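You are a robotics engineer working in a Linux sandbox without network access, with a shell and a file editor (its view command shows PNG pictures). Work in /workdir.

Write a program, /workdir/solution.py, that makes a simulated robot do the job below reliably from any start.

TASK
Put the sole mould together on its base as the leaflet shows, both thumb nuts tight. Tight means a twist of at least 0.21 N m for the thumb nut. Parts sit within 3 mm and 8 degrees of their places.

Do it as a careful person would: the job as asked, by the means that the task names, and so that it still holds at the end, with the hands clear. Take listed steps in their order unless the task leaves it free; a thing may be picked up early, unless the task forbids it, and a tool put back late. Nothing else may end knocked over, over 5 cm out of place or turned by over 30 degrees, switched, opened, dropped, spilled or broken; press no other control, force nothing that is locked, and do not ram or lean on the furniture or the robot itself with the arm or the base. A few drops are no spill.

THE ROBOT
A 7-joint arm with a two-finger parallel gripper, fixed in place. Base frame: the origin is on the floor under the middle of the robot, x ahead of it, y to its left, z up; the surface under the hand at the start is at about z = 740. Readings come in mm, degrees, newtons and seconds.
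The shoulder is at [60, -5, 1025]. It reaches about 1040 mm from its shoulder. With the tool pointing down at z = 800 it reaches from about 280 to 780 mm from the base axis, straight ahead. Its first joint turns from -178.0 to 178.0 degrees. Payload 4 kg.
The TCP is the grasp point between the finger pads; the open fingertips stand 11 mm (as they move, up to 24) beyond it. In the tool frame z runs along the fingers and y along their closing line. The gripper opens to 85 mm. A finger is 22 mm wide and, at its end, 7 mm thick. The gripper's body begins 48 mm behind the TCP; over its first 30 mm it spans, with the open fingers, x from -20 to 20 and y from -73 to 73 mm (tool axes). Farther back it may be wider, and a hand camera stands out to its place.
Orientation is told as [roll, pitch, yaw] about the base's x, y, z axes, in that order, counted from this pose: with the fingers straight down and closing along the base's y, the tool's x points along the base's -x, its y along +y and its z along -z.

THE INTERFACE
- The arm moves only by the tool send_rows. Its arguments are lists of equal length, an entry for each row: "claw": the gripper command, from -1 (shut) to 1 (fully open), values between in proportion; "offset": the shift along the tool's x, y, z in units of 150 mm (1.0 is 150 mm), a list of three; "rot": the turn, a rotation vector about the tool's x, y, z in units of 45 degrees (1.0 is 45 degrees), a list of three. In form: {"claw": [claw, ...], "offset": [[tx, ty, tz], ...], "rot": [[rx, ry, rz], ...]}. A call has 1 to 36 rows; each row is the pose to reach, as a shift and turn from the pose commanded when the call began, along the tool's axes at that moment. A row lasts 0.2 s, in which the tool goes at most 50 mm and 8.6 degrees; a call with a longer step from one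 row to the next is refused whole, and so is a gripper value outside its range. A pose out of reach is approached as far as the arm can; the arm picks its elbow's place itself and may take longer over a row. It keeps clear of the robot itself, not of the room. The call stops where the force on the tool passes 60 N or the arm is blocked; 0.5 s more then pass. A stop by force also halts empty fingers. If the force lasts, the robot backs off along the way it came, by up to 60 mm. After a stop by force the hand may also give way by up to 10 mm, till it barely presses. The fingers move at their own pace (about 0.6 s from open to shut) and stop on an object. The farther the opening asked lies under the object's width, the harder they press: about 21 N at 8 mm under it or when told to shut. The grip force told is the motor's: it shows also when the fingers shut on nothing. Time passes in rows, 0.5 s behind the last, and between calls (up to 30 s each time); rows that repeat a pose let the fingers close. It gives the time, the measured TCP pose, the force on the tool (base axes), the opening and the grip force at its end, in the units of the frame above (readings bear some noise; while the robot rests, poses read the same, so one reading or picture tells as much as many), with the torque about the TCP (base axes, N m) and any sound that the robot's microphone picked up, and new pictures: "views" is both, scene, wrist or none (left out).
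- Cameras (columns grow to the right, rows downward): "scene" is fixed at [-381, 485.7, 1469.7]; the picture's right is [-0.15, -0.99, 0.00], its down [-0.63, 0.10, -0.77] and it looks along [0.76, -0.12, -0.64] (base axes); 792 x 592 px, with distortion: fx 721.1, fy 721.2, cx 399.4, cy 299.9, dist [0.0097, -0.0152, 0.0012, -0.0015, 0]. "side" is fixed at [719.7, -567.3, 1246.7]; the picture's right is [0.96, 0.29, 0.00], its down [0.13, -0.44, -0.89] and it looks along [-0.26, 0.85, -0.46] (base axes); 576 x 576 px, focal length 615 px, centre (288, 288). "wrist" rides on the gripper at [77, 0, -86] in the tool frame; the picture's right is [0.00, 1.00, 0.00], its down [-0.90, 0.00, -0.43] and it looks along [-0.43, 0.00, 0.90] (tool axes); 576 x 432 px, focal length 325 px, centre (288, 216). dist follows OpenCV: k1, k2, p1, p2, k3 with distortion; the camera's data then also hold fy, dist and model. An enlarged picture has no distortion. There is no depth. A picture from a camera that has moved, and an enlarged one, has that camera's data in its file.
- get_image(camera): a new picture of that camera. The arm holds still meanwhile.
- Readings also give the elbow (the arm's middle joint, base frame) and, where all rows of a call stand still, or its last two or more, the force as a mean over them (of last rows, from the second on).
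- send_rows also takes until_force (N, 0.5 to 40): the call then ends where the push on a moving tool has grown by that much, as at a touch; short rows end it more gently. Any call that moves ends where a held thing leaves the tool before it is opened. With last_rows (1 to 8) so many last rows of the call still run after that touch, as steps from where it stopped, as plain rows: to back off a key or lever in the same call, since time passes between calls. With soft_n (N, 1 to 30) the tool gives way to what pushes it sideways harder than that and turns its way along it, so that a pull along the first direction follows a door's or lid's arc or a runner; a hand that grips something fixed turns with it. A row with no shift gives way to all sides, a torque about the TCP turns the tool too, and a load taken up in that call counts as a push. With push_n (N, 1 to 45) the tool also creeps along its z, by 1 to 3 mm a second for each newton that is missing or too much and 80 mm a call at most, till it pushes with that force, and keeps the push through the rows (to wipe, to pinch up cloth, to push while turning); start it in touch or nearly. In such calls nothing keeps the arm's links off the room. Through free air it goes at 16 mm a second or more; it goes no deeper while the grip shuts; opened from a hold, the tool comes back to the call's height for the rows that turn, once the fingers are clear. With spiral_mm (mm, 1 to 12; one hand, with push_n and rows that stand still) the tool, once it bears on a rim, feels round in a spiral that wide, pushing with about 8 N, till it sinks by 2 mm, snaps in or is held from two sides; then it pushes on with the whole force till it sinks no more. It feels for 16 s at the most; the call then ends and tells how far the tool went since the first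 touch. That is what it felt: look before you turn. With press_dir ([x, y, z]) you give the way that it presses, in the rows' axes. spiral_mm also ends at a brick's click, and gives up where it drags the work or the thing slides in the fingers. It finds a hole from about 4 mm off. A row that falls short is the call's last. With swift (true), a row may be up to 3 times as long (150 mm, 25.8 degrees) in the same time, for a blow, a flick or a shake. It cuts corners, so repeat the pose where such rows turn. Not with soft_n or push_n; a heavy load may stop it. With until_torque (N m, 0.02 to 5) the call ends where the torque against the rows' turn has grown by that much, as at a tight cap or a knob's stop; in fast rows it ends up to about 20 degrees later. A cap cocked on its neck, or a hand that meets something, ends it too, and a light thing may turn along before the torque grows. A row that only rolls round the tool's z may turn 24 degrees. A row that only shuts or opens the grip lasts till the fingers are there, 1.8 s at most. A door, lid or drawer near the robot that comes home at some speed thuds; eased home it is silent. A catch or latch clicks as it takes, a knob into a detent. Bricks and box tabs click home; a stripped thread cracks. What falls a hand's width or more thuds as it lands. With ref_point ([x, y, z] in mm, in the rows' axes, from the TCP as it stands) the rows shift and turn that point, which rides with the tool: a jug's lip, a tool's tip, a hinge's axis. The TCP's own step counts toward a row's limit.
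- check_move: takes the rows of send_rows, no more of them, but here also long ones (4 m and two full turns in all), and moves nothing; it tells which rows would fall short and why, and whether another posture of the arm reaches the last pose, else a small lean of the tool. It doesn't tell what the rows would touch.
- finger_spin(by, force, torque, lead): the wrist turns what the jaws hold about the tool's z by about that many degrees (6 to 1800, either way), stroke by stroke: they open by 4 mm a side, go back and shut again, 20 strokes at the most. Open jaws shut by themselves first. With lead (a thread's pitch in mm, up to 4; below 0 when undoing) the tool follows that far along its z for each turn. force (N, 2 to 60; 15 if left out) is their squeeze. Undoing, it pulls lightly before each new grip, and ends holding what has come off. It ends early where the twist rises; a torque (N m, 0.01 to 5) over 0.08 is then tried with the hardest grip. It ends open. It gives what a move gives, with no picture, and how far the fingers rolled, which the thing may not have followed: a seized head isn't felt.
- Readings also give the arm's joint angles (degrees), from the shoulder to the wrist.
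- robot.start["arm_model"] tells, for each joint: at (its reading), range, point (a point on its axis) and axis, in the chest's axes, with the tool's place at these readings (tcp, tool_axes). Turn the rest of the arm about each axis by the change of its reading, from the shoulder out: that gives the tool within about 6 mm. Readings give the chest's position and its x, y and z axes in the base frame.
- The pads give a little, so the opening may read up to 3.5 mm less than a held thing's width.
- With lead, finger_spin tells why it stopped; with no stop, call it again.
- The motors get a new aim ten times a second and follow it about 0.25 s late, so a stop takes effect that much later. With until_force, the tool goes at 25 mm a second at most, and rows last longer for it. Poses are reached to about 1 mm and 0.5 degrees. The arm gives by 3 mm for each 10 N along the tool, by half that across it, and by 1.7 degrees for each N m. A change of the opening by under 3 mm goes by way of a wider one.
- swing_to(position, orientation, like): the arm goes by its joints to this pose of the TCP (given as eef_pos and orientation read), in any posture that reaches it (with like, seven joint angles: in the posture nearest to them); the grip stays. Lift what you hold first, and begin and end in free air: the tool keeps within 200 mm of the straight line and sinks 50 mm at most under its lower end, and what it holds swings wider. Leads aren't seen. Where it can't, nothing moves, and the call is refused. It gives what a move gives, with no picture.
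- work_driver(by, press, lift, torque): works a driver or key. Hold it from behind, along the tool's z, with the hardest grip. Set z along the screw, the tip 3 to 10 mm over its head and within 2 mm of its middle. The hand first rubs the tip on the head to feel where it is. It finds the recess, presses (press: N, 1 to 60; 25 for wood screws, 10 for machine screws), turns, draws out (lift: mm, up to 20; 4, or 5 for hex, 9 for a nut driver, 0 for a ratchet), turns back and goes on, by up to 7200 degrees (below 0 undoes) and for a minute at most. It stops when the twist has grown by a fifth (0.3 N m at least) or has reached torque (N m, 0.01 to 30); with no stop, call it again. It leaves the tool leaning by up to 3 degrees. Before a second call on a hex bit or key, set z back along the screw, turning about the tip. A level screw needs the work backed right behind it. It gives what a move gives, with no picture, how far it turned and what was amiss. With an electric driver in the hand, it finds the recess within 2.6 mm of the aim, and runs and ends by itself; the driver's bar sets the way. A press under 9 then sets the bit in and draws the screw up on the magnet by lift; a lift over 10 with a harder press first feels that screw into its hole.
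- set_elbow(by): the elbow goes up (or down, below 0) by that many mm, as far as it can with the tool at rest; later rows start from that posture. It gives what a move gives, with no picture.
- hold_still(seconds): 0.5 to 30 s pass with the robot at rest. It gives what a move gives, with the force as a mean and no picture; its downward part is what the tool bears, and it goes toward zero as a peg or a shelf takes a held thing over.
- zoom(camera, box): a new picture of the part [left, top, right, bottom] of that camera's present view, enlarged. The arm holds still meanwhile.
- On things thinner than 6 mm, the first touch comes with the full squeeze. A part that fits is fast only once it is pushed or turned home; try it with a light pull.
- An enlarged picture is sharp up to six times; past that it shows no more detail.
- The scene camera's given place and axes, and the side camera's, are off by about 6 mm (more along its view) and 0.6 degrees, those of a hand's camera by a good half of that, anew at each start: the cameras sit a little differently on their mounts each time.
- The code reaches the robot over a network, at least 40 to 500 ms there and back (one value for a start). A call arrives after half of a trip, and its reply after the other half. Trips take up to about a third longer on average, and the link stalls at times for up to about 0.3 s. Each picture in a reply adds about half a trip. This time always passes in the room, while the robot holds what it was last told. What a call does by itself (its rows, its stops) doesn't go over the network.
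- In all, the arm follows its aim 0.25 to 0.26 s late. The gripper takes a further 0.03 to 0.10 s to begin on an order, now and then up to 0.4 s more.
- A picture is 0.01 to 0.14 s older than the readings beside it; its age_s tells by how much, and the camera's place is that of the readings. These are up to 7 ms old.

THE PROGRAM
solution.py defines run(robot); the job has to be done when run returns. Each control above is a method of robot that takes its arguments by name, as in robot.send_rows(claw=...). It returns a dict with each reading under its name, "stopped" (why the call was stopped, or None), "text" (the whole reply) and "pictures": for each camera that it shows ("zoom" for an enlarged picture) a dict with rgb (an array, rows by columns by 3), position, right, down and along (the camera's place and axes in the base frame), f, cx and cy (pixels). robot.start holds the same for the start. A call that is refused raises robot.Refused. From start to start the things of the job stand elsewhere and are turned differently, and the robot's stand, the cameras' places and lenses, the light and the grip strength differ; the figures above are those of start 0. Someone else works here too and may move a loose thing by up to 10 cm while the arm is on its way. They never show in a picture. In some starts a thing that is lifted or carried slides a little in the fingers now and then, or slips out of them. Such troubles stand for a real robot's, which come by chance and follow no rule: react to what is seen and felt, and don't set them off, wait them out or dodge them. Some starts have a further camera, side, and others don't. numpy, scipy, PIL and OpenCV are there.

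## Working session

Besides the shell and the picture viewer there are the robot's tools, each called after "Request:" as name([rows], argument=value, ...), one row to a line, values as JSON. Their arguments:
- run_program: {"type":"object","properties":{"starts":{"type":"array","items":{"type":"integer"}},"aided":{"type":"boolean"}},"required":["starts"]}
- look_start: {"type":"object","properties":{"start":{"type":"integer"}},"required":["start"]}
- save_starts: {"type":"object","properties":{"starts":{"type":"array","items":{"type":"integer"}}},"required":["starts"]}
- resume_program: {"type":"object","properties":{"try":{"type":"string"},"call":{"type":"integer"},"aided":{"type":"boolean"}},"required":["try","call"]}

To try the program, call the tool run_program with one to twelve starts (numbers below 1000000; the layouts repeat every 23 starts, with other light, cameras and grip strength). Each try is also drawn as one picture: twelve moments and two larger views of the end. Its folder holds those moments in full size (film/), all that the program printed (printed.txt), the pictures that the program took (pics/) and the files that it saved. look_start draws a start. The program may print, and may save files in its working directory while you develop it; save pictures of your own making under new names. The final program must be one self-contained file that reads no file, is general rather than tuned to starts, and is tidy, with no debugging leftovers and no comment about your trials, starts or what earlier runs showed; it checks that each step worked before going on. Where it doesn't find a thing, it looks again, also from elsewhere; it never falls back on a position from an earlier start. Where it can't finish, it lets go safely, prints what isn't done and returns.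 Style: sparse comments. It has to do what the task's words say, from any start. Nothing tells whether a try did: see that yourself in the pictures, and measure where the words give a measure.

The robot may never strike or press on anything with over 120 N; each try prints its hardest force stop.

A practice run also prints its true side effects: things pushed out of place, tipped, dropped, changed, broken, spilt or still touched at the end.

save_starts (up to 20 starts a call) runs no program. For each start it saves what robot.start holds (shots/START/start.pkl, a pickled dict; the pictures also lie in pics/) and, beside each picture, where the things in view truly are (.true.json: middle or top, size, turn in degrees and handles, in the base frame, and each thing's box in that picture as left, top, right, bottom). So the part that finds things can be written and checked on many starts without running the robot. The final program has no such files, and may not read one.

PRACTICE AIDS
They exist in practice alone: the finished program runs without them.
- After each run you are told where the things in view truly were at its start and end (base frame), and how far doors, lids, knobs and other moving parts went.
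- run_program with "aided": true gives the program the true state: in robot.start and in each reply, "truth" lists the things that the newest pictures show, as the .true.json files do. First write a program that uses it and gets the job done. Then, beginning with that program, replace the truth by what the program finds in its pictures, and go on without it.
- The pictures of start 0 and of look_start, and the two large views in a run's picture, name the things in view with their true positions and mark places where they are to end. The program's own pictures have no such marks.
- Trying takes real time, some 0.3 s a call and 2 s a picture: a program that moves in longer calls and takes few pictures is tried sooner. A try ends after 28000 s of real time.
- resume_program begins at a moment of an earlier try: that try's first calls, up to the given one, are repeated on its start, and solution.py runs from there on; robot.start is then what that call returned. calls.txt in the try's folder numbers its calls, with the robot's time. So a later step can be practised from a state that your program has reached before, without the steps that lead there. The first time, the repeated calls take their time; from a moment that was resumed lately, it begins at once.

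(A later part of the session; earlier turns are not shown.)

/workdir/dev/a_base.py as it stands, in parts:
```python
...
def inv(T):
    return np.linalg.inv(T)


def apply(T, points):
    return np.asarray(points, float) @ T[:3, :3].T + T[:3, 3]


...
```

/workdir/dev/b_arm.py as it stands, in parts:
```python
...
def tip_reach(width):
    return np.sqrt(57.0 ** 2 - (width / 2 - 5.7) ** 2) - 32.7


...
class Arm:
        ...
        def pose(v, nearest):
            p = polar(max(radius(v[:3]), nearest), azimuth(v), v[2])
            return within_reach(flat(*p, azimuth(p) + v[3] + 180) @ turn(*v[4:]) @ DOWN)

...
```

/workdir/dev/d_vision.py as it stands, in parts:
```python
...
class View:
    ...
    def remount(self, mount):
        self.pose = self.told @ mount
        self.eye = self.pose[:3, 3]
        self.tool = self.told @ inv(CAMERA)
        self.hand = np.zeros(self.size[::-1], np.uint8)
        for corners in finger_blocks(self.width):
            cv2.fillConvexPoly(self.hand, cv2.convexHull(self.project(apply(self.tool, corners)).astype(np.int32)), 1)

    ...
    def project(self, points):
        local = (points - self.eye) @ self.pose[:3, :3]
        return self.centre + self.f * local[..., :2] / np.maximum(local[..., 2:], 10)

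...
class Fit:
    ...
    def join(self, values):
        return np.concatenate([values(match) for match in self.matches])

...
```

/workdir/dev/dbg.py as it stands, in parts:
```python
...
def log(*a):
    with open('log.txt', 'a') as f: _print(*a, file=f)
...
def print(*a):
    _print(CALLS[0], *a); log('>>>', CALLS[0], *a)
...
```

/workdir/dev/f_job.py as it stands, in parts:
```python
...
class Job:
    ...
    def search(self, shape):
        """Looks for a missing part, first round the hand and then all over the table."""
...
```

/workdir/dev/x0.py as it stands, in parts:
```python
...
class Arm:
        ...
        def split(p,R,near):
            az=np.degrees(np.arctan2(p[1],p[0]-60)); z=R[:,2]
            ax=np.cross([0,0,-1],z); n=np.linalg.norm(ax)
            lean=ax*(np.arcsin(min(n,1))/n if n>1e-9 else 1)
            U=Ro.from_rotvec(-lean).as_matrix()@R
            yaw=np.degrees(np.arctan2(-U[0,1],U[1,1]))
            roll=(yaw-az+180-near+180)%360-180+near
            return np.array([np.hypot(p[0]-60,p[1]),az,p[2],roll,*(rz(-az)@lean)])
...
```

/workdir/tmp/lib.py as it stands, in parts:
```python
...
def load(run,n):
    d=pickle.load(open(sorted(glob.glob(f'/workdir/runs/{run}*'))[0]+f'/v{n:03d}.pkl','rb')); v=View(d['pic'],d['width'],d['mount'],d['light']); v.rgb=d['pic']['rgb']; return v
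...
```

View /workdir/tmp/o.png

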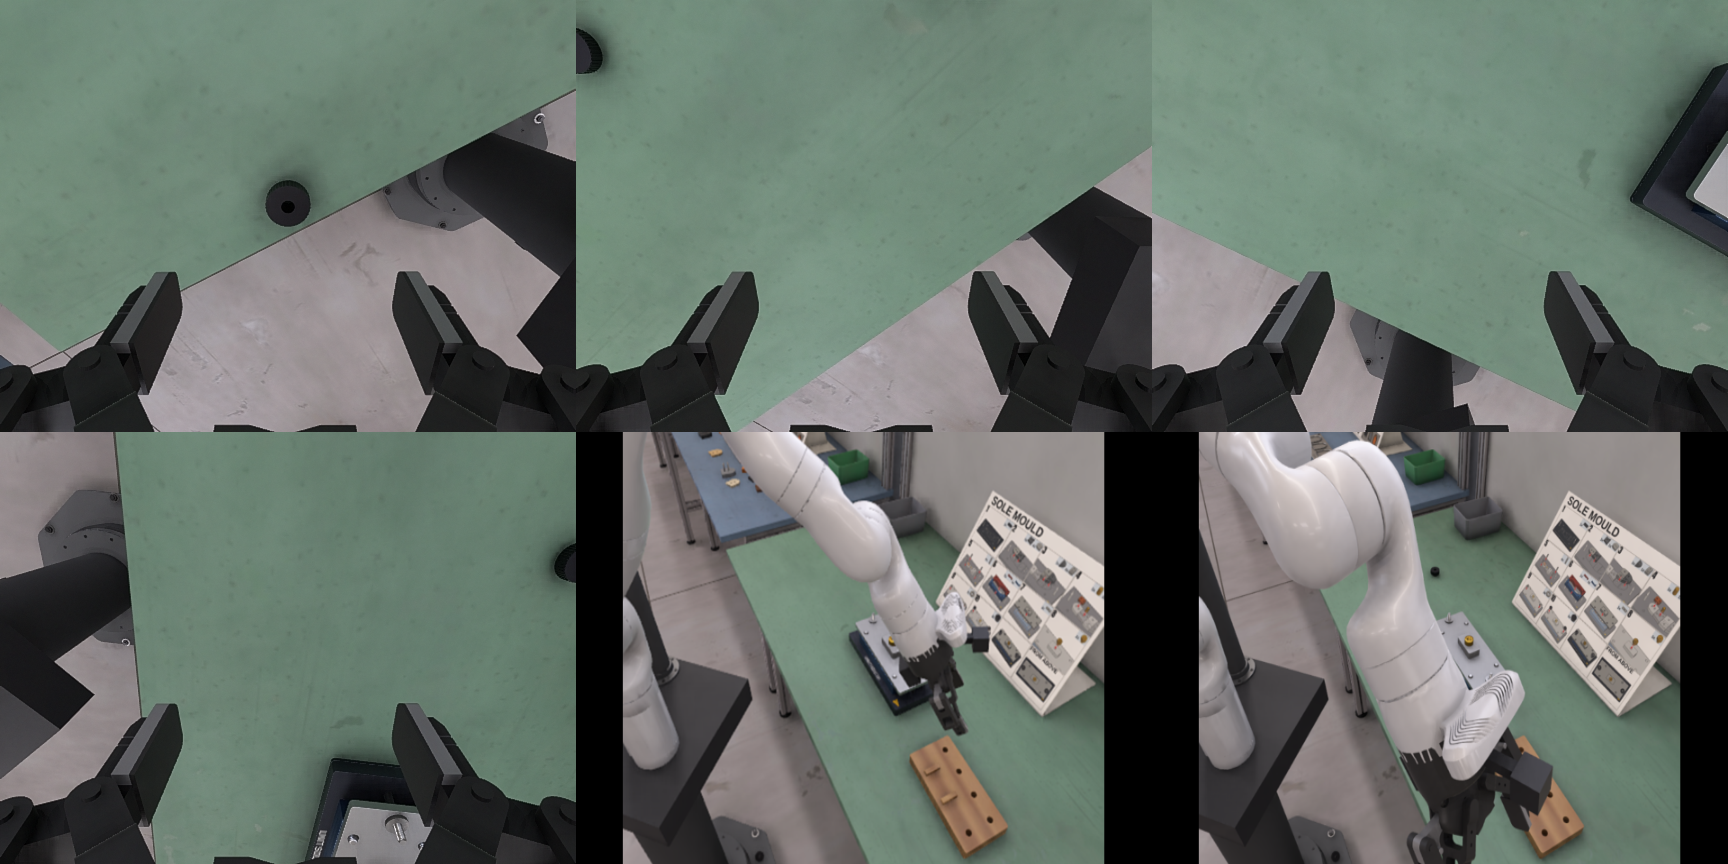

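```bash
cd /workdir/runs; grep -n -E ">>>|DROP|plan|regrip|admit|==|!" 034_start55/log.txt | head -60 | cut -c1-200; echo; grep -h -A1 "== 0 waist" */log.txt | grep plan | awk '{print $5}' | sort | uniq -c; grep -l "w36.3" */log.txt
```

```text
4:== 0 waist insert 91
5: 32 plan    cost 2.24 w36 tilt 0 lean 0 open 52 
8:   DROP [429.4, 177.9, 850.2]
9:>>> 39 Trying again: the part slipped out of the fingers.
12:   admit waist insert [405.2 153.2 746.6] slant 179 fallen True
13: 53 regrip  waist insert cost 19.7 left 1 w 36.3 open 54.3 pick tilt 35 roll 52 put tilt 55
18:   admit waist insert [501.4 233.7 763.2] slant 90 fallen True
19: 72 regrip  waist insert cost 7.7 left 0 w 36.3 open 54.3 pick tilt 36 roll -91 put tilt 55
23:   admit waist insert [501.5 234.7 746.3] slant 0 fallen False
24: 85 plan    cost 1.79 w36.3 tilt 0 lean 0 open 52.3 
27:    ! 94 send_rows None ['out of reach, approached as far as the arm can: row 20 (row 20: joint 7 at its end (1 is at the shoulder); short by 3.0 mm and 3.0 degrees)'] [488.0, 359.3, 877.4]
28:    ! 95 set_elbow None ['out of reach, approached as far as the arm can: row 1'] [488.1, 359.1, 877.4]
29:    ! 96 send_rows None ['out of reach, approached as far as the arm can: row 3 (row 3: joint 6, 7 at its end (1 is at the shoulder); short by 20.0 mm and 0.0 degrees)'] [487.3, 358.7, 918.3]
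30:    ! 97 send_rows None ['out of reach, approached as far as the arm can: row 1 (row 1: joint 6, 7 at its end (1 is at the shoulder); short by 10.0 mm and 7.0 degrees)'] [486.2, 358.4, 917.0]
31:    ! 98 set_elbow None ['out of reach, approached as far as the arm can: row 1'] [485.7, 358.8, 917.5]
32:    ! 99 send_rows None ['out of reach, approached as far as the arm can: row 2 (row 2: joint 6, 7 at its end (1 is at the shoulder); short by 11.0 mm and 0.0 degrees)'] [483.4, 358.8, 946.3]
33:    ! 100 send_rows None ['out of reach, approached as far as the arm can: row 1 (row 1: joint 6, 7 at its end (1 is at the shoulder); short by 14.0 mm and 7.0 degrees)'] [483.6, 357.5, 945.5]
34:    ! 101 set_elbow None ['out of reach, approached as far as the arm can: row 1'] [483.6, 357.6, 945.7]
37:    ! 103 send_rows None ['out of reach, approached as far as the arm can: row 2 (row 2: joint 6, 7 at its end (1 is at the shoulder); short by 21.0 mm and 0.0 degrees)'] [481.8, 356.9, 965.1]
38:    ! 104 send_rows None ['out of reach, approached as far as the arm can: row 1 (row 1: joint 6, 7 at its end (1 is at the shoulder); short by 7.0 mm and 7.0 degrees)'] [480.5, 356.9, 965.2]
39:    ! 105 set_elbow None ['out of reach, approached as far as the arm can: row 1'] [480.5, 357.0, 965.2]
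40:    ! 106 send_rows None ['out of reach, approached as far as the arm can: row 2 (row 2: joint 6, 7 at its end (1 is at the shoulder); short by 21.0 mm and 1.0 degrees)'] [478.3, 356.0, 984.9]
41:    ! 107 send_rows None ['out of reach, approached as far as the arm can: row 1 (row 1: joint 6, 7 at its end (1 is at the shoulder); short by 8.0 mm and 7.0 degrees)'] [478.4, 356.0, 983.5]
42:    ! 108 set_elbow None ['out of reach, approached as far as the arm can: row 1'] [478.4, 356.1, 983.6]
43:    ! 109 send_rows None ['out of reach, approached as far as the arm can: row 1 (row 1: joint 6, 7 at its end (1 is at the shoulder); short by 11.0 mm and 0.0 degrees)'] [476.7, 355.8, 993.7]
44:    ! 110 send_rows None ['out of reach, approached as far as the arm can: row 1 (row 1: joint 6, 7 at its end (1 is at the shoulder); short by 8.0 mm and 7.0 degrees)'] [475.4, 356.6, 993.5]
45:    ! 111 set_elbow None ['out of reach, approached as far as the arm can: row 1'] [475.4, 356.5, 993.5]
46:    ! 112 send_rows None ['out of reach, approached as far as the arm can: row 1 (row 1: joint 6, 7 at its end (1 is at the shoulder); short by 7.0 mm and 2.0 degrees)'] [474.5, 356.2, 990.1]
47:    ! 113 send_rows None ['out of reach, approached as far as the arm can: row 1 (row 1: joint 6, 7 at its end (1 is at the shoulder); short by 7.0 mm and 2.0 degrees)'] [473.7, 357.4, 987.9]
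48:    ! 114 send_rows None ['out of reach, approached as far as the arm can: row 7 (row 7: joint 6, 7 at its end (1 is at the shoulder); short by 3.0 mm and 1.0 degrees)'] [470.9, 358.3, 981.0]
50:>>> 114 Trying again: row 2 steps farther than a row can; nothing moved.
51:    ! 115 send_rows None ['out of reach, approached as far as the arm can: row 1 (row 1: joint 6, 7 at its end (1 is at the shoulder); short by 9.0 mm and 0.0 degrees)'] [469.7, 358.1, 992.1]
52:    ! 117 set_elbow None ['out of reach, approached as far as the arm can: row 1'] [470.4, 358.1, 981.1]
54:    ! 118 send_rows None ['out of reach, approached as far as the arm can: row 1 (row 1: joint 6, 7 at its end (1 is at the shoulder); short by 9.0 mm and 0.0 degrees)'] [469.4, 357.9, 991.0]
57:126 plan    cost 1.79 w36.3 tilt 0 lean 0 open 52.3 
92:>>> 200 Trying again: the waist insert does not go in.
96:209 plan    cost 1.79 w36.3 tilt 0 lean 0 open 52.3 
99:>>> 217 Trying again: the part slipped out of the fingers.
100:    ! 218 send_rows stopped in row 1: the held thing left the tool; the commanded pose is now the measured one [] [484.7, 406.1, 849.9]
101:>>> 218 Trying again: the arm was stopped on its way.
106:   admit waist insert [483.5 391.1 765.4] slant 1 fallen True
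107:234 regrip  waist insert cost 3.3 left 0 w 36 open 54 pick tilt 1 roll -21 put tilt 0
110:>>> 239 Trying again: the part slipped out of the fingers.
121:   admit waist insert [483.5 393.3 769.8] slant 13 fallen True
122:333 regrip  waist insert cost 2.9 left 0 w 36.3 open 54.3 pick tilt 3 roll 67 put tilt 10
126:   admit waist insert [501.5 234.7 746.3] slant 0 fallen False
127:343 plan    cost 0.39 w36 tilt 0 lean 0 open 52 
135:== 1 heel insert 2030
136:361 plan    cost 0.39 w38.4 tilt 0 lean 0 open 54.4 
139:    ! 367 send_rows stopped in row 14: the held thing left the tool; the commanded pose is now the measured one [] [494.1, 345.0, 849.1]
140:>>> 367 Trying again: the part slipped out of the fingers.
143:   admit heel insert [482.4 244.5 746.3] slant 0 fallen False
144:381 plan    cost 0.39 w38.4 tilt 0 lean 0 open 54.4 
152:== 2 toe insert 2139
153:398 plan    cost 0.89 w52.2 tilt 0 lean 0 open 68.2 
161:== 3 ball insert 2180
162:415 plan    cost 0.39 w54.7 tilt 0 lean 0 open 70.7 
170:== 4 heel core 2232
171:432 plan    cost 0.39 w19.6 tilt 0 lean 0 open 35.6 
179:== 5 size plug 2281

     66 w36
034_start55/log.txt
034_start57/log.txt
```

```bash
cd /workdir/runs; sed -n '76,128p' 034_start55/joints.txt | cut -c1-130; sed -n '19,26p;49p;53,58p' 034_start55/log.txt | cut -c1-200; sed -n '96,126p' 034_start55/log.txt | cut -c1-220
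```

```text
76 send_rows [511.7, 217.5, 772.4] [11.4, 57.5, 6.9, 79.0, -37.8, 70.5, -50.2] 54.1 [-0.3, -0.6, 0.2]
77 send_rows [511.8, 217.5, 772.6] [11.4, 57.5, 6.9, 79.0, -37.8, 70.5, -50.2] 36.8 [0.9, -0.6, -0.4]
78 send_rows [504.2, 224.7, 851.8] [-32.6, 55.6, -60.2, 109.4, 19.7, 23.9, 60.8] 36.8 [-0.4, 0.5, -0.5]
79 send_rows [503.1, 225.9, 849.8] [-30.6, 80.8, -73.4, 79.6, 19.7, 67.2, 91.8] 36.8 [0.7, -0.4, 0.8]
80 set_elbow [503.4, 225.6, 850.0] [-5.0, 56.8, -9.2, 81.0, -41.2, 76.7, 138.4] 36.8 [-0.5, -0.5, -1.2]
81 send_rows [503.3, 225.2, 790.3] [-4.8, 63.1, -8.6, 80.3, -41.7, 72.9, 142.7] 36.8 [-0.1, -0.5, -0.3]
82 send_rows [503.0, 225.1, 766.0] [-5.0, 65.9, -9.0, 79.6, -41.4, 71.3, 144.0] 36.8 [0.4, -0.4, 1.0]
83 send_rows [503.0, 225.2, 766.0] [-4.9, 65.9, -9.0, 79.6, -41.4, 71.3, 144.0] 36.8 [0.2, -0.1, -0.8]
84 send_rows [503.0, 225.2, 766.0] [-4.9, 65.9, -9.0, 79.6, -41.4, 71.3, 144.0] 50.1 [-0.1, -0.3, 0.1]
85 send_rows [503.5, 224.1, 835.5] [-5.6, 58.4, -10.0, 80.9, -40.5, 75.4, 139.1] 50.1 [-0.5, -0.6, -0.5]
86 send_rows [498.5, 234.9, 849.1] [21.7, 37.7, -15.9, 94.2, -159.1, -49.5, 90.8] 50.1 [-0.6, 0.4, -0.2]
87 send_rows [498.4, 235.7, 850.2] [11.8, 40.7, -27.0, 91.3, -158.3, -53.4, 71.6] 50.1 [-0.4, -0.5, 0.8]
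88 send_rows [498.3, 236.0, 850.2] [11.9, 40.7, -26.9, 91.3, -158.3, -53.4, 71.7] 85.0 [-0.1, -0.5, 0.0]
89 get_image None None None None
90 send_rows [496.6, 236.1, 806.7] [12.7, 44.5, -25.7, 93.8, -155.5, -47.5, 69.3] 51.8 [0.5, 0.6, 0.0]
91 send_rows [497.5, 235.6, 764.9] [14.1, 48.4, -23.2, 95.0, -153.8, -42.2, 68.0] 51.8 [0.2, -0.2, -1.1]
92 send_rows [497.5, 235.6, 764.9] [14.1, 48.4, -23.2, 95.0, -153.8, -42.2, 68.0] 36.7 [0.1, -0.2, 0.0]
93 send_rows [497.3, 235.8, 950.4] [9.9, 33.5, -30.4, 83.6, -162.3, -67.6, 75.2] 36.7 [0.3, -0.8, -0.1]
94 send_rows [488.0, 359.3, 877.4] [10.6, 83.5, -107.9, 75.3, -91.8, -108.7, 175.1] 36.7 [0.2, -0.1, -0.1]
95 set_elbow [488.1, 359.1, 877.4] [10.5, 83.4, -107.9, 75.3, -91.9, -108.7, 175.1] 36.7 [1.0, -0.9, -0.7]
96 send_rows [487.3, 358.7, 918.3] [13.5, 83.9, -117.4, 72.3, -87.4, -117.7, 175.7] 36.7 [-1.0, -0.4, -0.4]
97 send_rows [486.2, 358.4, 917.0] [13.4, 84.0, -117.3, 72.6, -87.5, -117.6, 175.4] 36.7 [0.2, -0.3, -0.7]
98 set_elbow [485.7, 358.8, 917.5] [12.9, 83.1, -115.7, 73.1, -88.7, -116.2, 175.1] 36.7 [0.4, 0.3, -0.1]
99 send_rows [483.4, 358.8, 946.3] [13.6, 80.0, -116.2, 70.7, -90.6, -117.6, 175.7] 36.7 [0.1, 0.1, -1.1]
100 send_rows [483.6, 357.5, 945.5] [13.3, 80.1, -116.1, 71.0, -90.7, -117.5, 175.6] 36.7 [0.6, 0.4, -0.5]
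101 set_elbow [483.6, 357.6, 945.7] [13.4, 80.1, -116.1, 71.0, -90.7, -117.5, 175.6] 36.7 [0.7, 0.7, -1.0]
102 get_image None None None None
103 send_rows [481.8, 356.9, 965.1] [13.4, 77.4, -115.3, 69.2, -93.0, -117.5, 175.6] 36.7 [0.8, -0.1, 0.2]
104 send_rows [480.5, 356.9, 965.2] [13.4, 77.4, -115.3, 69.5, -93.1, -117.5, 175.4] 36.7 [-0.1, 0.3, -0.2]
105 set_elbow [480.5, 357.0, 965.2] [13.4, 77.4, -115.3, 69.5, -93.1, -117.5, 175.4] 36.7 [-0.6, 0.1, -0.6]
106 send_rows [478.3, 356.0, 984.9] [13.2, 74.9, -115.0, 68.6, -95.0, -117.4, 175.1] 36.7 [0.0, 0.8, -0.5]
107 send_rows [478.4, 356.0, 983.5] [13.1, 75.1, -114.9, 68.8, -95.0, -117.3, 175.5] 36.7 [0.4, -0.4, -1.2]
108 set_elbow [478.4, 356.1, 983.6] [13.1, 75.1, -114.9, 68.8, -95.0, -117.3, 175.5] 36.7 [-0.3, 0.3, -0.8]
109 send_rows [476.7, 355.8, 993.7] [13.4, 74.0, -115.0, 67.9, -95.6, -117.8, 175.3] 36.7 [-0.6, 0.4, 0.2]
110 send_rows [475.4, 356.6, 993.5] [13.5, 74.0, -115.0, 68.0, -95.7, -117.8, 175.6] 36.7 [0.0, 0.0, 0.2]
111 set_elbow [475.4, 356.5, 993.5] [13.5, 74.0, -115.0, 68.0, -95.7, -117.8, 175.6] 36.7 [-0.3, 0.1, -1.2]
112 send_rows [474.5, 356.2, 990.1] [13.2, 74.3, -114.9, 69.2, -95.5, -117.4, 175.4] 36.7 [0.4, 0.0, 0.2]
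113 send_rows [473.7, 357.4, 987.9] [13.2, 74.5, -114.8, 69.6, -95.5, -117.1, 175.6] 36.7 [-0.7, -0.3, -0.7]
114 send_rows [470.9, 358.3, 981.0] [13.3, 75.6, -115.5, 70.9, -94.8, -117.3, 175.5] 36.7 [-0.9, -0.8, -1.2]
115 send_rows [469.7, 358.1, 992.1] [13.1, 74.5, -115.9, 70.6, -95.3, -117.4, 175.5] 36.7 [-0.2, -0.4, -1.6]
116 send_rows [470.4, 358.1, 981.2] [13.2, 75.3, -115.1, 70.9, -95.2, -117.0, 175.0] 36.7 [0.5, -0.3, -1.1]
117 set_elbow [470.4, 358.1, 981.1] [13.2, 75.3, -115.0, 70.9, -95.2, -117.0, 175.0] 36.7 [1.0, 0.3, -0.4]
118 send_rows [469.4, 357.9, 991.0] [13.4, 74.2, -115.2, 69.8, -95.8, -117.5, 175.4] 36.7 [0.2, 0.3, -1.4]
119 send_rows [501.0, 233.4, 850.8] [-8.2, 66.2, -80.7, 89.8, -113.7, -82.8, 40.4] 36.7 [-0.3, -0.2, -0.8]
120 set_elbow [500.8, 233.5, 851.0] [17.4, 39.3, -18.1, 90.9, -164.2, -52.9, 77.0] 36.7 [-0.4, 0.2, -0.4]
121 get_image None None None None
122 send_rows [500.8, 234.0, 792.1] [14.5, 45.8, -22.8, 93.3, -156.2, -46.4, 70.5] 36.7 [-0.3, 0.1, -0.4]
123 send_rows [500.8, 233.3, 765.5] [14.9, 48.5, -22.1, 94.1, -154.4, -43.2, 69.2] 36.7 [0.0, -0.5, 0.0]
124 send_rows [500.9, 233.3, 765.5] [14.9, 48.5, -22.1, 94.0, -154.4, -43.2, 69.2] 36.7 [-0.6, 0.4, 0.4]
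125 send_rows [500.9, 233.3, 765.5] [14.9, 48.5, -22.1, 94.0, -154.4, -43.2, 69.1] 49.9 [0.7, 0.6, -0.3]
126 send_rows [500.6, 233.6, 836.0] [12.3, 42.2, -26.5, 91.4, -156.8, -52.6, 71.1] 49.9 [0.0, -0.5, 0.7]
127 send_rows [500.6, 234.1, 950.8] [11.2, 33.8, -28.8, 82.4, -162.4, -68.8, 76.0] 49.9 [0.4, -0.1, -0.4]
128 swing_to [502.4, 233.7, 950.2] [28.4, 30.6, 0.3, 83.3, 0.7, 66.3, -90.1] 49.9 [0.6, -0.5, 0.3]
 72 regrip  waist insert cost 7.7 left 0 w 36.3 open 54.3 pick tilt 36 roll -91 put tilt 55
 77 grip    err [0.4 0.1 0.1] [-0.   0.1  0.2] F [ 0.9 -0.6 -0.4] w 36.8 20.7 t 180.0
 77 setdown 0.4 6 [499.2 236.6 740.3] 499 91
 82 laid    err [-0.1 -0.2  0. ] [ 0.1  0.  -0.1] F [ 0.4 -0.4  1. ] w 36.8 20.8 t 197.1
   admit waist insert [501.5 234.7 746.3] slant 0 fallen False
 85 plan    cost 1.79 w36.3 tilt 0 lean 0 open 52.3 
 89 seen    v26 waist insert [-0.8 -0.2  0. ] [498.6 236.  740.3]
 92 grip    err [ 0.3 -0.2 -1. ] [-0.1  0.1  0. ] F [ 0.1 -0.2  0. ] w 36.7 21.0 t 217.9
114 down    err [-13.7 -47.7 195.4] [-1.9 -0.8 53.2] F [-0.9 -0.8 -1.2] w 36.7 20.9 t 254.6 [0. 0.]
117 setdown 0.0 6 [501.5 234.7 740.3] 500 -90
    ! 118 send_rows None ['out of reach, approached as far as the arm can: row 1 (row 1: joint 6, 7 at its end (1 is at the shoulder); short by 9.0 mm and 0.0 degrees)'] [469.4, 357.9, 991.0]
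121 held    v28 waist insert q0.96 u0.98 s0.75 [ 0.   0.  -0.2 -0.2 -0.1 -0. ] F [-0.4  0.2 -0.4] [-1.  0. -1.] w 36.7
123 laid    err [ 0.2 -0.7 -0.4] [-0.1 -0.  -0.1] F [ 0.  -0.5  0. ] w 36.7 19.9 t 275.3
126 plan    cost 1.79 w36.3 tilt 0 lean 0 open 52.3 
131 seen    v29 waist insert [-0.1 -1.3  0.5] [502.  233.5 740.3]
209 plan    cost 1.79 w36.3 tilt 0 lean 0 open 52.3 
212 seen    v33 waist insert [ 0.8 -0.7  0.6] [502.6 234.5 740.3]
215 grip    err [-0. -0. -1.] [-0.1 -0.1 -0. ] F [-0.4  0.9 -0.1] w 36.7 20.9 t 443.5
>>> 217 Trying again: the part slipped out of the fingers.
    ! 218 send_rows stopped in row 1: the held thing left the tool; the commanded pose is now the measured one [] [484.7, 406.1, 849.9]
>>> 218 Trying again: the arm was stopped on its way.
222 track   v34 base q0.97 u0.97 s0.91 [-0.   0.1 -0.  -0.   0.   0. ]
222 placed  v34 waist insert q0.14 u0.27 s1.00 [-0.3 -0.2 -0.1 -0.4 -0.1  0.1]
228 found   v37 waist insert 0.94 [483.7 391.2 765.5] 0
234 inspect v40 waist insert 0.95 0.39 0.50 0.41 [483.5 391.1 765.4] [  1.    0.5 100. ]
   admit waist insert [483.5 391.1 765.4] slant 1 fallen True
234 regrip  waist insert cost 3.3 left 0 w 36 open 54 pick tilt 1 roll -21 put tilt 0
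238 grip    err [-1.5  4.1  0.6] [ 0.1 -0.  -0.3] F [-1.3  4.1  0.6] w 39.8 20.9 t 506.6
238 setdown 0.0 6 [501.  231.9 740.3] 498 -64
>>> 239 Trying again: the part slipped out of the fingers.
247 found   v43 waist insert 0.67 [365.5  81.4 764.7] 48 0.06 [361.9  64.6 748.8] 132 0.06 [361.5  65.4 749. ] 132
254 inspect v46 waist insert 0.00 0.02 0.02 0.02 [366.   77.6 759.3] [ 61.5  70.7 -34.9]
274 found   v56 waist insert 0.54 [395.9  22.  764.1] 84 0.51 [317.7 115.4 763.9] 115 0.00 [265.1 149.8 737.7] 119 0.00 [245.1 172.  740.2] 119 0.69 [713.9 410.4 760.5] 63 0.52 [611.3 498.4 763.4] 70 0.50 [621.  494.9 76
280 inspect v59 waist insert 0.31 0.27 0.27 0.30 0.30 0.01 0.00 [713.6 411.6 760.1] [65.5 63.1 41.6]
287 inspect v62 waist insert 0.22 0.13 0.21 0.12 [397.1  23.4 761.9] [-70.9 -69.8  10.1]
293 inspect v65 waist insert 0.21 0.11 0.09 0.00 0.04 0.00 [608.9 501.4 760.5] [69.8 67.9 22.9]
301 found   v68 waist insert 0.57 [350.2  90.5 760.1] 48 0.49 [352.8  85.6 758.4] 48 0.00 [300.4 117.3 742.1] 138 0.00 [337.   91.2 750.4] 132
307 inspect v71 waist insert 0.03 0.03 0.04 0.03 [347.6  90.6 760.8] [ 53.5  62.2 -57.2]
327 found   v81 waist insert 0.69 [483.6 393.3 770.3] 13 0.48 [259.9 167.4 757.1] 114 0.37 [378.   40.9 759.5] 90 0.00 [364.8  55.3 745.2] 68 0.00 [319.7 123.8 785.2] 112 0.66 [595.7 523.3 763.2] 69 0.56 [696.1 431.8 756
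333 inspect v84 waist insert 0.94 0.39 0.49 0.39 [483.5 393.3 769.8] [-3.7 21.6 97.6]
   admit waist insert [483.5 393.3 769.8] slant 13 fallen True
333 regrip  waist insert cost 2.9 left 0 w 36.3 open 54.3 pick tilt 3 roll 67 put tilt 10
337 grip    err [0.3 0.4 0.3] [-0.   0.1 -0.1] F [0.7 0.2 0.5] w 37.3 20.7 t 892.9
337 setdown 0.0 6 [501.  231.9 740.3] 498 31
340 laid    err [-0.3  0.2 -0.2] [0.1 0.2 0. ] F [-0.3 -0.3  0.1] w 37.3 20.7 t 901.4
   admit waist insert [501.5 234.7 746.3] slant 0 fallen False
```

```bash
cd /workdir/runs; sed -n '88,104p' 034_start55/calls.txt | cut -c1-260; grep -n -A12 "def unwind" 034_start55/solution.py; grep -c swing_to */calls.txt | grep -v ":0"; grep -h -i "refus" */calls.txt | cut -c1-250 | sed 's/^[0-9 ]*//' | sort | uniq -c | sort -rn | head
```

```text
88 210.7 s send_rows
89 211.0 s get_image
90 212.7 s send_rows
91 216.5 s send_rows
92 217.9 s send_rows
93 220.6 s send_rows
94 226.9 s send_rows
95 228.1 s set_elbow
96 229.5 s send_rows
97 231.5 s send_rows
98 232.7 s set_elbow
99 233.9 s send_rows
100 235.9 s send_rows
101 237.1 s set_elbow
102 237.4 s get_image
103 238.9 s send_rows
104 240.9 s send_rows
1210:    def unwind(self):
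1211-        """Brings a contorted arm back into its plain posture, high over the table."""
1212-        arm = self.arm
1213-        arm.follow(arm.route([within_reach(raised(self.clear(arm.aim), 100))], 24))
1214-        plain = [raised(self.clear(tool_pose(polar(r, azimuth(arm.aim[:3, 3]), self.table), 0)), 130) for r in (480, 600)]
1215-        for T in [arm.aim] * (strain(arm.aim) < 0.8) + plain:
1216-            if arm.swing(T) and not arm.contorted():
1217-                break
1218-
1219-    def move(self, goal, opening=None):
1220-        arm = self.arm
1221-        for _ in range(3):
1222-            if arm.contorted():
023_start0/calls.txt:2
025_start6/calls.txt:1
028_start38/calls.txt:1
028_start39/calls.txt:1
029_start32/calls.txt:1
030_start28/calls.txt:1
034_start53/calls.txt:1
034_start55/calls.txt:1
```

```bash
cd /workdir/runs; sed -n '/== 1 heel/,$p' 034_start51/log.txt | cut -c1-190 | head -60; echo ======; sed -n '/== 2 toe/,$p' 034_start52/log.txt | cut -c1-190 | head -90
```

```text
== 1 heel insert 152
 51 plan    cost 0.39 w38.4 tilt 0 lean 0 open 54.4 
 53 seen    v19 heel insert [ 0.3 -0.2  0. ] [387.4 183.8 740.5]
 56 grip    err [ 0.5 -0.2  0.3] [-0.1  0.1  0.2] F [-0.3  0.   0.2] w 38.3 22.9 t 103.8
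   DROP [444.7, 218.6, 850.5]
>>> 58 Trying again: the part slipped out of the fingers.
 66 found   v22 heel insert 0.87 [435.1 188.8 759.3] 90
 72 inspect v25 heel insert 0.76 0.71 0.40 0.36 0.77 [435.2 188.8 759.6] [ 76.6 -64.2   0.4]
   admit heel insert [435.2 188.8 759.4] slant 90 fallen True
 72 regrip  heel insert cost 14.8 left 0 w 43.084356092530676 open 51.084356092530676 pick tilt 50 roll 114 put tilt 40
 76 grip    err [ 0.   0.1 -0.5] [ 0.  0. -0.] F [-0.3 -1.  -0.4] w 0.0 17.4 t 159.8
>>> 77 Trying again: the fingers missed the heel insert.
 87 found   v28 heel insert 0.76 [417.9 209.6 759. ] 90 0.47 [304.  126.2 758.8] 60
 93 inspect v31 heel insert 0.77 0.78 0.45 0.47 0.78 [418.1 209.7 759.5] [ 96.8 -25.2   0.3]
   admit heel insert [418.1 209.7 759.5] slant 90 fallen True
>>> 93 Trying again: the fallen heel insert is out of reach.
100 found   v34 heel insert 0.85 [418.1 209.6 759.7] 90
106 inspect v37 heel insert 0.80 0.76 0.47 0.46 0.80 [418.1 209.8 759.9] [ 96.7 -25.6   0.5]
   admit heel insert [418.1 209.8 759.9] slant 90 fallen True
106 regrip  heel insert cost 47.4 left 2 w 45.846637750354134 open 63.846637750354134 pick tilt 58 roll -81 put tilt 25
    ! 107 send_rows None ['out of reach, approached as far as the arm can: row 17 (row 17: joint 4 at its end (1 is at the shoulder); short by 2.0 mm and 7.0 degrees)'] [404.2, 217.1, 854.3]
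    ! 108 set_elbow None ['out of reach, approached as far as the arm can: row 1'] [404.8, 216.8, 854.8]
======
== 2 toe insert 370
140 plan    cost 0.92 w52.2 tilt 0 lean 0 open 68.2 
142 seen    v44 toe insert [-0.3 -0.  -0. ] [328.2 335.2 739.9]
145 grip    err [-0.4  0.6  0.4] [-0.  -0.1 -0.2] F [ 0.2 -0.4  0.4] w 53.1 29.5 t 255.1
    ! 146 send_rows stopped in row 8: the held thing left the tool; the commanded pose is now the measured one [] [354.4, 374.2, 851.4]
   DROP [354.4, 374.2, 851.4]
>>> 147 Trying again: the part slipped out of the fingers.
155 found   v47 toe insert 0.99 [362.7 350.7 745.9] 0
161 inspect v50 toe insert 0.98 0.64 0.21 0.15 [362.5 350.7 745.7] [  0.1  -0.2 100. ]
   admit toe insert [362.5 350.7 745.9] slant 0 fallen False
161 plan    cost 0.92 w52.2 tilt 0 lean 0 open 68.2 
163 seen    v51 toe insert [-0.1 -0.   0.2] [358.5 349.7 739.9]
166 grip    err [-0.1 -0.3  0.9] [-0.1  0.1 -0. ] F [-1.   0.1  1.7] w 0.3 23.7 t 295.0
>>> 167 Trying again: the fingers missed the toe insert.
175 found   v54 toe insert 0.97 [306.7 361.1 746.3] 1
181 inspect v57 toe insert 0.99 0.63 0.08 0.10 [306.6 360.8 745.8] [  0.8   1.3 100. ]
   admit toe insert [306.6 360.8 745.9] slant 0 fallen False
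181 plan    cost 0.92 w52.2 tilt 0 lean 0 open 68.2 
183 seen    v58 toe insert [-0.2 -0.1  0. ] [302.6 360.2 739.9]
186 grip    err [0.2 0.4 1.1] [-0.1  0.3  0.1] F [0.  0.4 0.4] w 53.0 29.4 t 334.4
    ! 187 send_rows stopped in row 10: the held thing left the tool; the commanded pose is now the measured one [] [345.5, 410.7, 849.6]
>>> 187 Trying again: the part slipped out of the fingers.
195 found   v61 toe insert 0.99 [364.2 425.6 745.7] 179
201 inspect v64 toe insert 0.97 0.60 0.11 0.08 [364.3 425.7 746.5] [   0.2    0.  -100. ]
   admit toe insert [364.3 425.7 746. ] slant 180 fallen True
201 regrip  toe insert cost 26.4 left 2 w 34.2 open 52.2 pick tilt 0 roll -106 put tilt 0
>>> 205 Trying again: the fingers met something beside the toe insert.
213 found   v67 toe insert 0.99 [364.5 425.7 746.3] 180
219 inspect v70 toe insert 0.98 0.21 0.09 0.08 [364.3 425.6 745.9] [   0.6    0.2 -100. ]
   admit toe insert [364.3 425.6 746.1] slant 180 fallen True
219 regrip  toe insert cost 26.5 left 2 w 52.2 open 70.2 pick tilt 0 roll -8 put tilt 0
223 grip    err [1.4 0.9 3. ] [-0.3  0.3 -0. ] F [ 1.2 -0.2  5.2] w 53.1 29.9 t 413.2
223 setdown 6.9 25 [227.8 503.  751.9] 530 -111
    ! 224 send_rows stopped in row 7: the held thing left the tool; the commanded pose is now the measured one [] [340.0, 437.5, 854.5]
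>>> 224 Trying again: the part slipped out of the fingers.
232 found   v73 toe insert 0.98 [346.7 409.6 746.4] 179
238 inspect v76 toe insert 0.95 0.35 0.15 0.10 [346.6 409.7 745.7] [   0.    -0.3 -100. ]
   admit toe insert [346.6 409.7 746. ] slant 180 fallen True
238 regrip  toe insert cost 27.1 left 2 w 34.2 open 52.2 pick tilt 15 roll -84 put tilt 15
243 grip    err [-0.2  0.2  0.2] [0.  0.1 0.2] F [-0.1 -0.4 -0.3] w 34.6 29.8 t 470.4
243 setdown 6.9 25 [224.9 500.1 751.9] 527 89
248 laid    err [ 0.3 -0.3  0.3] [ 0.1 -0.1 -0.2] F [-1.1 -0.6  0.1] w 34.6 30.0 t 500.6
260 inspect v79 toe insert 0.99 0.43 0.10 0.00 [224.8 504.9 745.8] [  0.8   3.9 -99.9]
   admit toe insert [224.8 504.9 746.8] slant 178 fallen True
260 regrip  toe insert cost 25.8 left 2 w 52.2 open 70.2 pick tilt 2 roll 10 put tilt 0
264 grip    err [ 0.7 -0.5  0.3] [ 0.1 -0.2 -0. ] F [-0.3  0.   1.2] w 53.0 29.7 t 530.2
264 setdown 6.9 25 [227.8 505.2 751.9] 532 98
267 laid    err [0.8 0.9 1. ] [-0.2  0.1  0.1] F [ 0.8  0.3 -0.3] w 53.0 29.3 t 553.2
278 inspect v82 toe insert 0.99 0.42 0.07 0.09 [225.3 504.4 745.9] [   0.5    0.1 -100. ]
   admit toe insert [225.3 504.4 746.1] slant 180 fallen True
278 regrip  toe insert cost 25.8 left 2 w 52.2 open 70.2 pick tilt 0 roll -82 put tilt 0
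283 grip    err [0.4 0.6 0.9] [-0.1  0.1  0.1] F [ 1.   0.  -0.1] w 53.2 30.1 t 585.4
283 setdown 6.9 25 [220.8 507.  751.9] 532 39
286 laid    err [ 0.3 -0.1  0.1] [-0.   0.1 -0.1] F [ 0.2  0.7 -0.2] w 53.2 29.9 t 609.4
296 inspect v85 toe insert 0.99 0.42 0.04 0.03 [223.3 504.  745.9] [   0.1   -2.4 -100. ]
   admit toe insert [223.3 504.  746.5] slant 179 fallen True
296 regrip  toe insert cost 25.9 left 2 w 52.2 open 70.2 pick tilt 1 roll 39 put tilt 0
300 grip    err [-0.2  0.8 -0. ] [-0.  0. -0.] F [ 0.6  0.  -0.1] w 53.1 30.0 t 635.1
300 setdown 7.0 25 [219.8 502.9 751.9] 528 100
303 laid    err [-0.1  0.2  0.9] [0.2 0.1 0.1] F [ 0.  -0.4 -0.6] w 53.1 29.6 t 658.2
314 inspect v88 toe insert 0.98 0.62 0.09 0.09 [223.8 504.4 745.8] [  -0.3    0.4 -100. ]
   admit toe insert [223.8 504.4 746.1] slant 180 fallen True
314 regrip  toe insert cost 25.8 left 2 w 34.2 open 52.2 pick tilt 0 roll -1 put tilt 0
318 grip    err [-0.1 -0.7  0.2] [0.2 0.  0.1] F [-1.  -0.3 -0.2] w 34.9 29.7 t 686.8
318 setdown 6.9 25 [220.8 507.  751.9] 532 -60
321 laid    err [ 0.1 -0.3  0.3] [-0.1 -0.1 -0.3] F [-0.9  0.1  0.9] w 34.9 29.5 t 711.1
331 inspect v91 toe insert 0.99 0.64 0.07 0.00 [224.3 503.4 745.4] [   0.7   -1.9 -100. ]
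   admit toe insert [224.3 503.4 746.4] slant 179 fallen True
331 regrip  toe insert cost 25.8 left 2 w 52.2 open 70.2 pick tilt 1 roll 39 put tilt 0
335 grip    err [-0.   0.1  0.3] [0.1 0.2 0.2] F [ 0.4 -0.5 -0.9] w 53.2 29.3 t 734.5
335 setdown 7.0 25 [219.8 502.9 751.9] 528 100
338 laid    err [-0.7  0.6  0.4] [-0.1  0.1 -0.1] F [-0.2 -1.1 -0.2] w 53.2 30.0 t 759.0
349 inspect v94 toe insert 0.99 0.62 0.12 0.10 [223.  504.4 745.8] [  -0.3   -0.1 -100. ]
   admit toe insert [223.  504.4 746. ] slant 180 fallen True
349 regrip  toe insert cost 25.8 left 2 w 52.2 open 70.2 pick tilt 0 roll 100 put tilt 0
353 grip    err [ 0.1 -0.2  0.7] [-0.1 -0.1  0.1] F [-0.5 -0.9 -0.3] w 53.3 29.7 t 786.2
353 setdown 6.9 25 [227.8 503.  751.9] 530 -112
357 laid    err [-0.2 -0.3  0.3] [0.1 0.1 0.2] F [ 0.2 -1.2 -0.5] w 53.3 29.6 t 817.0
367 inspect v97 toe insert 0.99 0.64 0.13 0.09 [224.6 503.3 745.7] [   0.     0.7 -100. ]
   admit toe insert [224.6 503.3 746.1] slant 180 fallen True
367 regrip  toe insert cost 25.8 left 2 w 52.2 open 70.2 pick tilt 0 roll 68 put tilt 0
371 grip    err [-0.5 -0.8 -0.7] [ 0.   0.  -0.2] F [-0.3 -0.2  0.3] w 53.0 30.0 t 839.1
371 setdown 6.9 25 [219.7 505.1 751.9] 530 -110
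375 laid    err [-0.7  0.   0.7] [ 0.1 -0.1 -0.1] F [-0.4  0.2  0.1] w 53.0 30.2 t 867.6
385 inspect v100 toe insert 0.98 0.62 0.13 0.09 [223.3 504.5 745.8] [   0.2   -0.3 -100. ]
   admit toe insert [223.3 504.5 746. ] slant 180 fallen True
>>> 385 Trying again: no grip takes the toe insert to its seat.
386 regrip  toe insert cost 25.8 left 2 w 52.2 open 70.2 pick tilt 0 roll -110 put tilt 0
391 grip    err [ 0.1 -0.7  0.3] [-0.1 -0.1  0.2] F [-0.4  0.  -0.8] w 53.1 30.0 t 896.8
391 setdown 6.9 25 [224.9 500.1 751.9] 527 9
```

```bash
cd /workdir/runs; cat > /tmp/st.py <<'E'
import glob,re,collections
use=collections.Counter(); slip=collections.Counter(); rows=collections.Counter(); per={}
for f in sorted(glob.glob('0[23]*/log.txt')):
    part=None; grip=None; n=0
    for l in open(f):
        if l.startswith('=='): part=' '.join(l.split()[2:-1])
        m=re.search(r'plan .* w([\d.]+) ',l)
        if m: grip=m.group(1)
        if ' regrip ' in l: grip='re'
        if ' grip    err' in l: use[part,grip]+=1
        if 'held thing left' in l and 'row 1:' not in l: slip[part,grip]+=1; n+=1
    per[f[:11]]=n
for k in sorted(use): print(k,use[k],slip[k])
print({k:v for k,v in per.items() if v})
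E
python3 /tmp/st.py
```

```text
Traceback (most recent call last):
  File "/tmp/st.py", line 13, in <module>
    for k in sorted(use): print(k,use[k],slip[k])
             ~~~~~~^^^^^
TypeError: '<' not supported between instances of 'NoneType' and 'str'
```

```bash
cd /workdir/runs; sed -i 's/sorted(use)/sorted(use,key=str)/' /tmp/st.py; python3 /tmp/st.py
```

```text
('', '22') 1 0
('', 're') 12 0
('ball insert', '34.8') 1 0
('ball insert', '54.7') 57 3
('ball insert', 're') 1 0
('blue side frame', '19.2') 56 5
('blue side frame', 're') 4 0
('bush', '22') 1 0
('bush', 're') 1 0
('guide pin', '10') 205 6
('guide pin', 're') 22 0
('heel core', '19.6') 53 3
('heel core', '27.6') 3 0
('heel core', 're') 1 1
('heel insert', '38.4') 71 4
('heel insert', 're') 5 0
('insert', '36') 1 0
('insert', '54.7') 1 0
('insert', 're') 2 0
('lid', '32') 20 0
('lid', '60') 26 0
('nut', '28') 1 0
('nut', 're') 1 0
('pin', '10') 1 0
('plug', '11.8') 1 0
('plug', 're') 1 0
('red side frame', '34.7') 55 1
('side frame', '19.2') 1 0
('size plug', '11.8') 55 1
('size plug', 're') 76 1
('sprue bush', '22') 46 2
('sprue bush', 're') 5 1
('thumb nut', '28') 99 1
('thumb nut', 're') 6 0
('toe insert', '34.2') 5 0
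('toe insert', '52.2') 60 4
('toe insert', 're') 32 4
('waist insert', '36') 71 4
('waist insert', '36.3') 4 0
('waist insert', 're') 13 1
('washer', '22') 103 4
('washer', 're') 4 0
(None, '10') 8 1
(None, '11.8') 4 0
(None, '19.2') 4 0
(None, '19.6') 4 0
(None, '22') 8 0
(None, '28') 8 1
(None, '32') 3 0
(None, '34.2') 3 0
(None, '36') 4 0
(None, '38.4') 3 0
(None, '40.5') 1 0
(None, '54.7') 4 1
(None, '60') 1 0
{'021_start0/': 2, '021_start10': 3, '021_start11': 1, '022_start14': 1, '022_start18': 2, '026_start12': 1, '026_start7/': 4, '027_start0/': 1, '027_start10': 1, '027_start12': 1, '028_start26': 1, '028_start27': 1, '028_start37': 2, '028_start41': 1, '029_start30': 1, '029_start48': 3, '029_start70': 3, '033_start12': 2, '033_start26': 3, '033_start28': 1, '033_start30': 1, '033_start37': 1, '033_start48': 1, '033_start70': 1, '034_start50': 1, '034_start52': 5, '034_start55': 2, '034_start57': 1, '034_start70': 1}
```

```bash
cd /workdir/tmp; cat > s3.py <<'E'
from lib import *
out=[]
for n in (16,24):
    v=load('034_start57',n); v.remount(v.pose@inv(v.pose)@inv(v.told)@v.pose)
    im=cv2.resize((255*(v.rgb[...,::-1]/255.)**0.45).astype(np.uint8),None,fx=4,fy=4,interpolation=cv2.INTER_CUBIC)
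    y,tip=v.width/2,tip_reach(v.width)
    for half,col in ((11,(0,0,255)),(7,(0,255,255))):
        pts=[(half,y,tip),(half,y+7.5,tip),(half,y+13,tip-38)] if half==11 else [(half,y+7.5,tip-2),(half,y+13,tip-11),(half,y+16,tip-38)]
        cv2.polylines(im,[(v.project(apply(v.tool,pts))*4).astype(np.int32)],False,col,1)
    c=(v.project(apply(v.tool,[0,y+10,tip-15]))*4).astype(int)
    out.append(im[c[1]-330:c[1]+330,c[0]-330:c[0]+330])
cv2.imwrite('o.png',np.hstack(out))
E
OMP_NUM_THREADS=1 python3 s3.py
```

```text
(no output)
```

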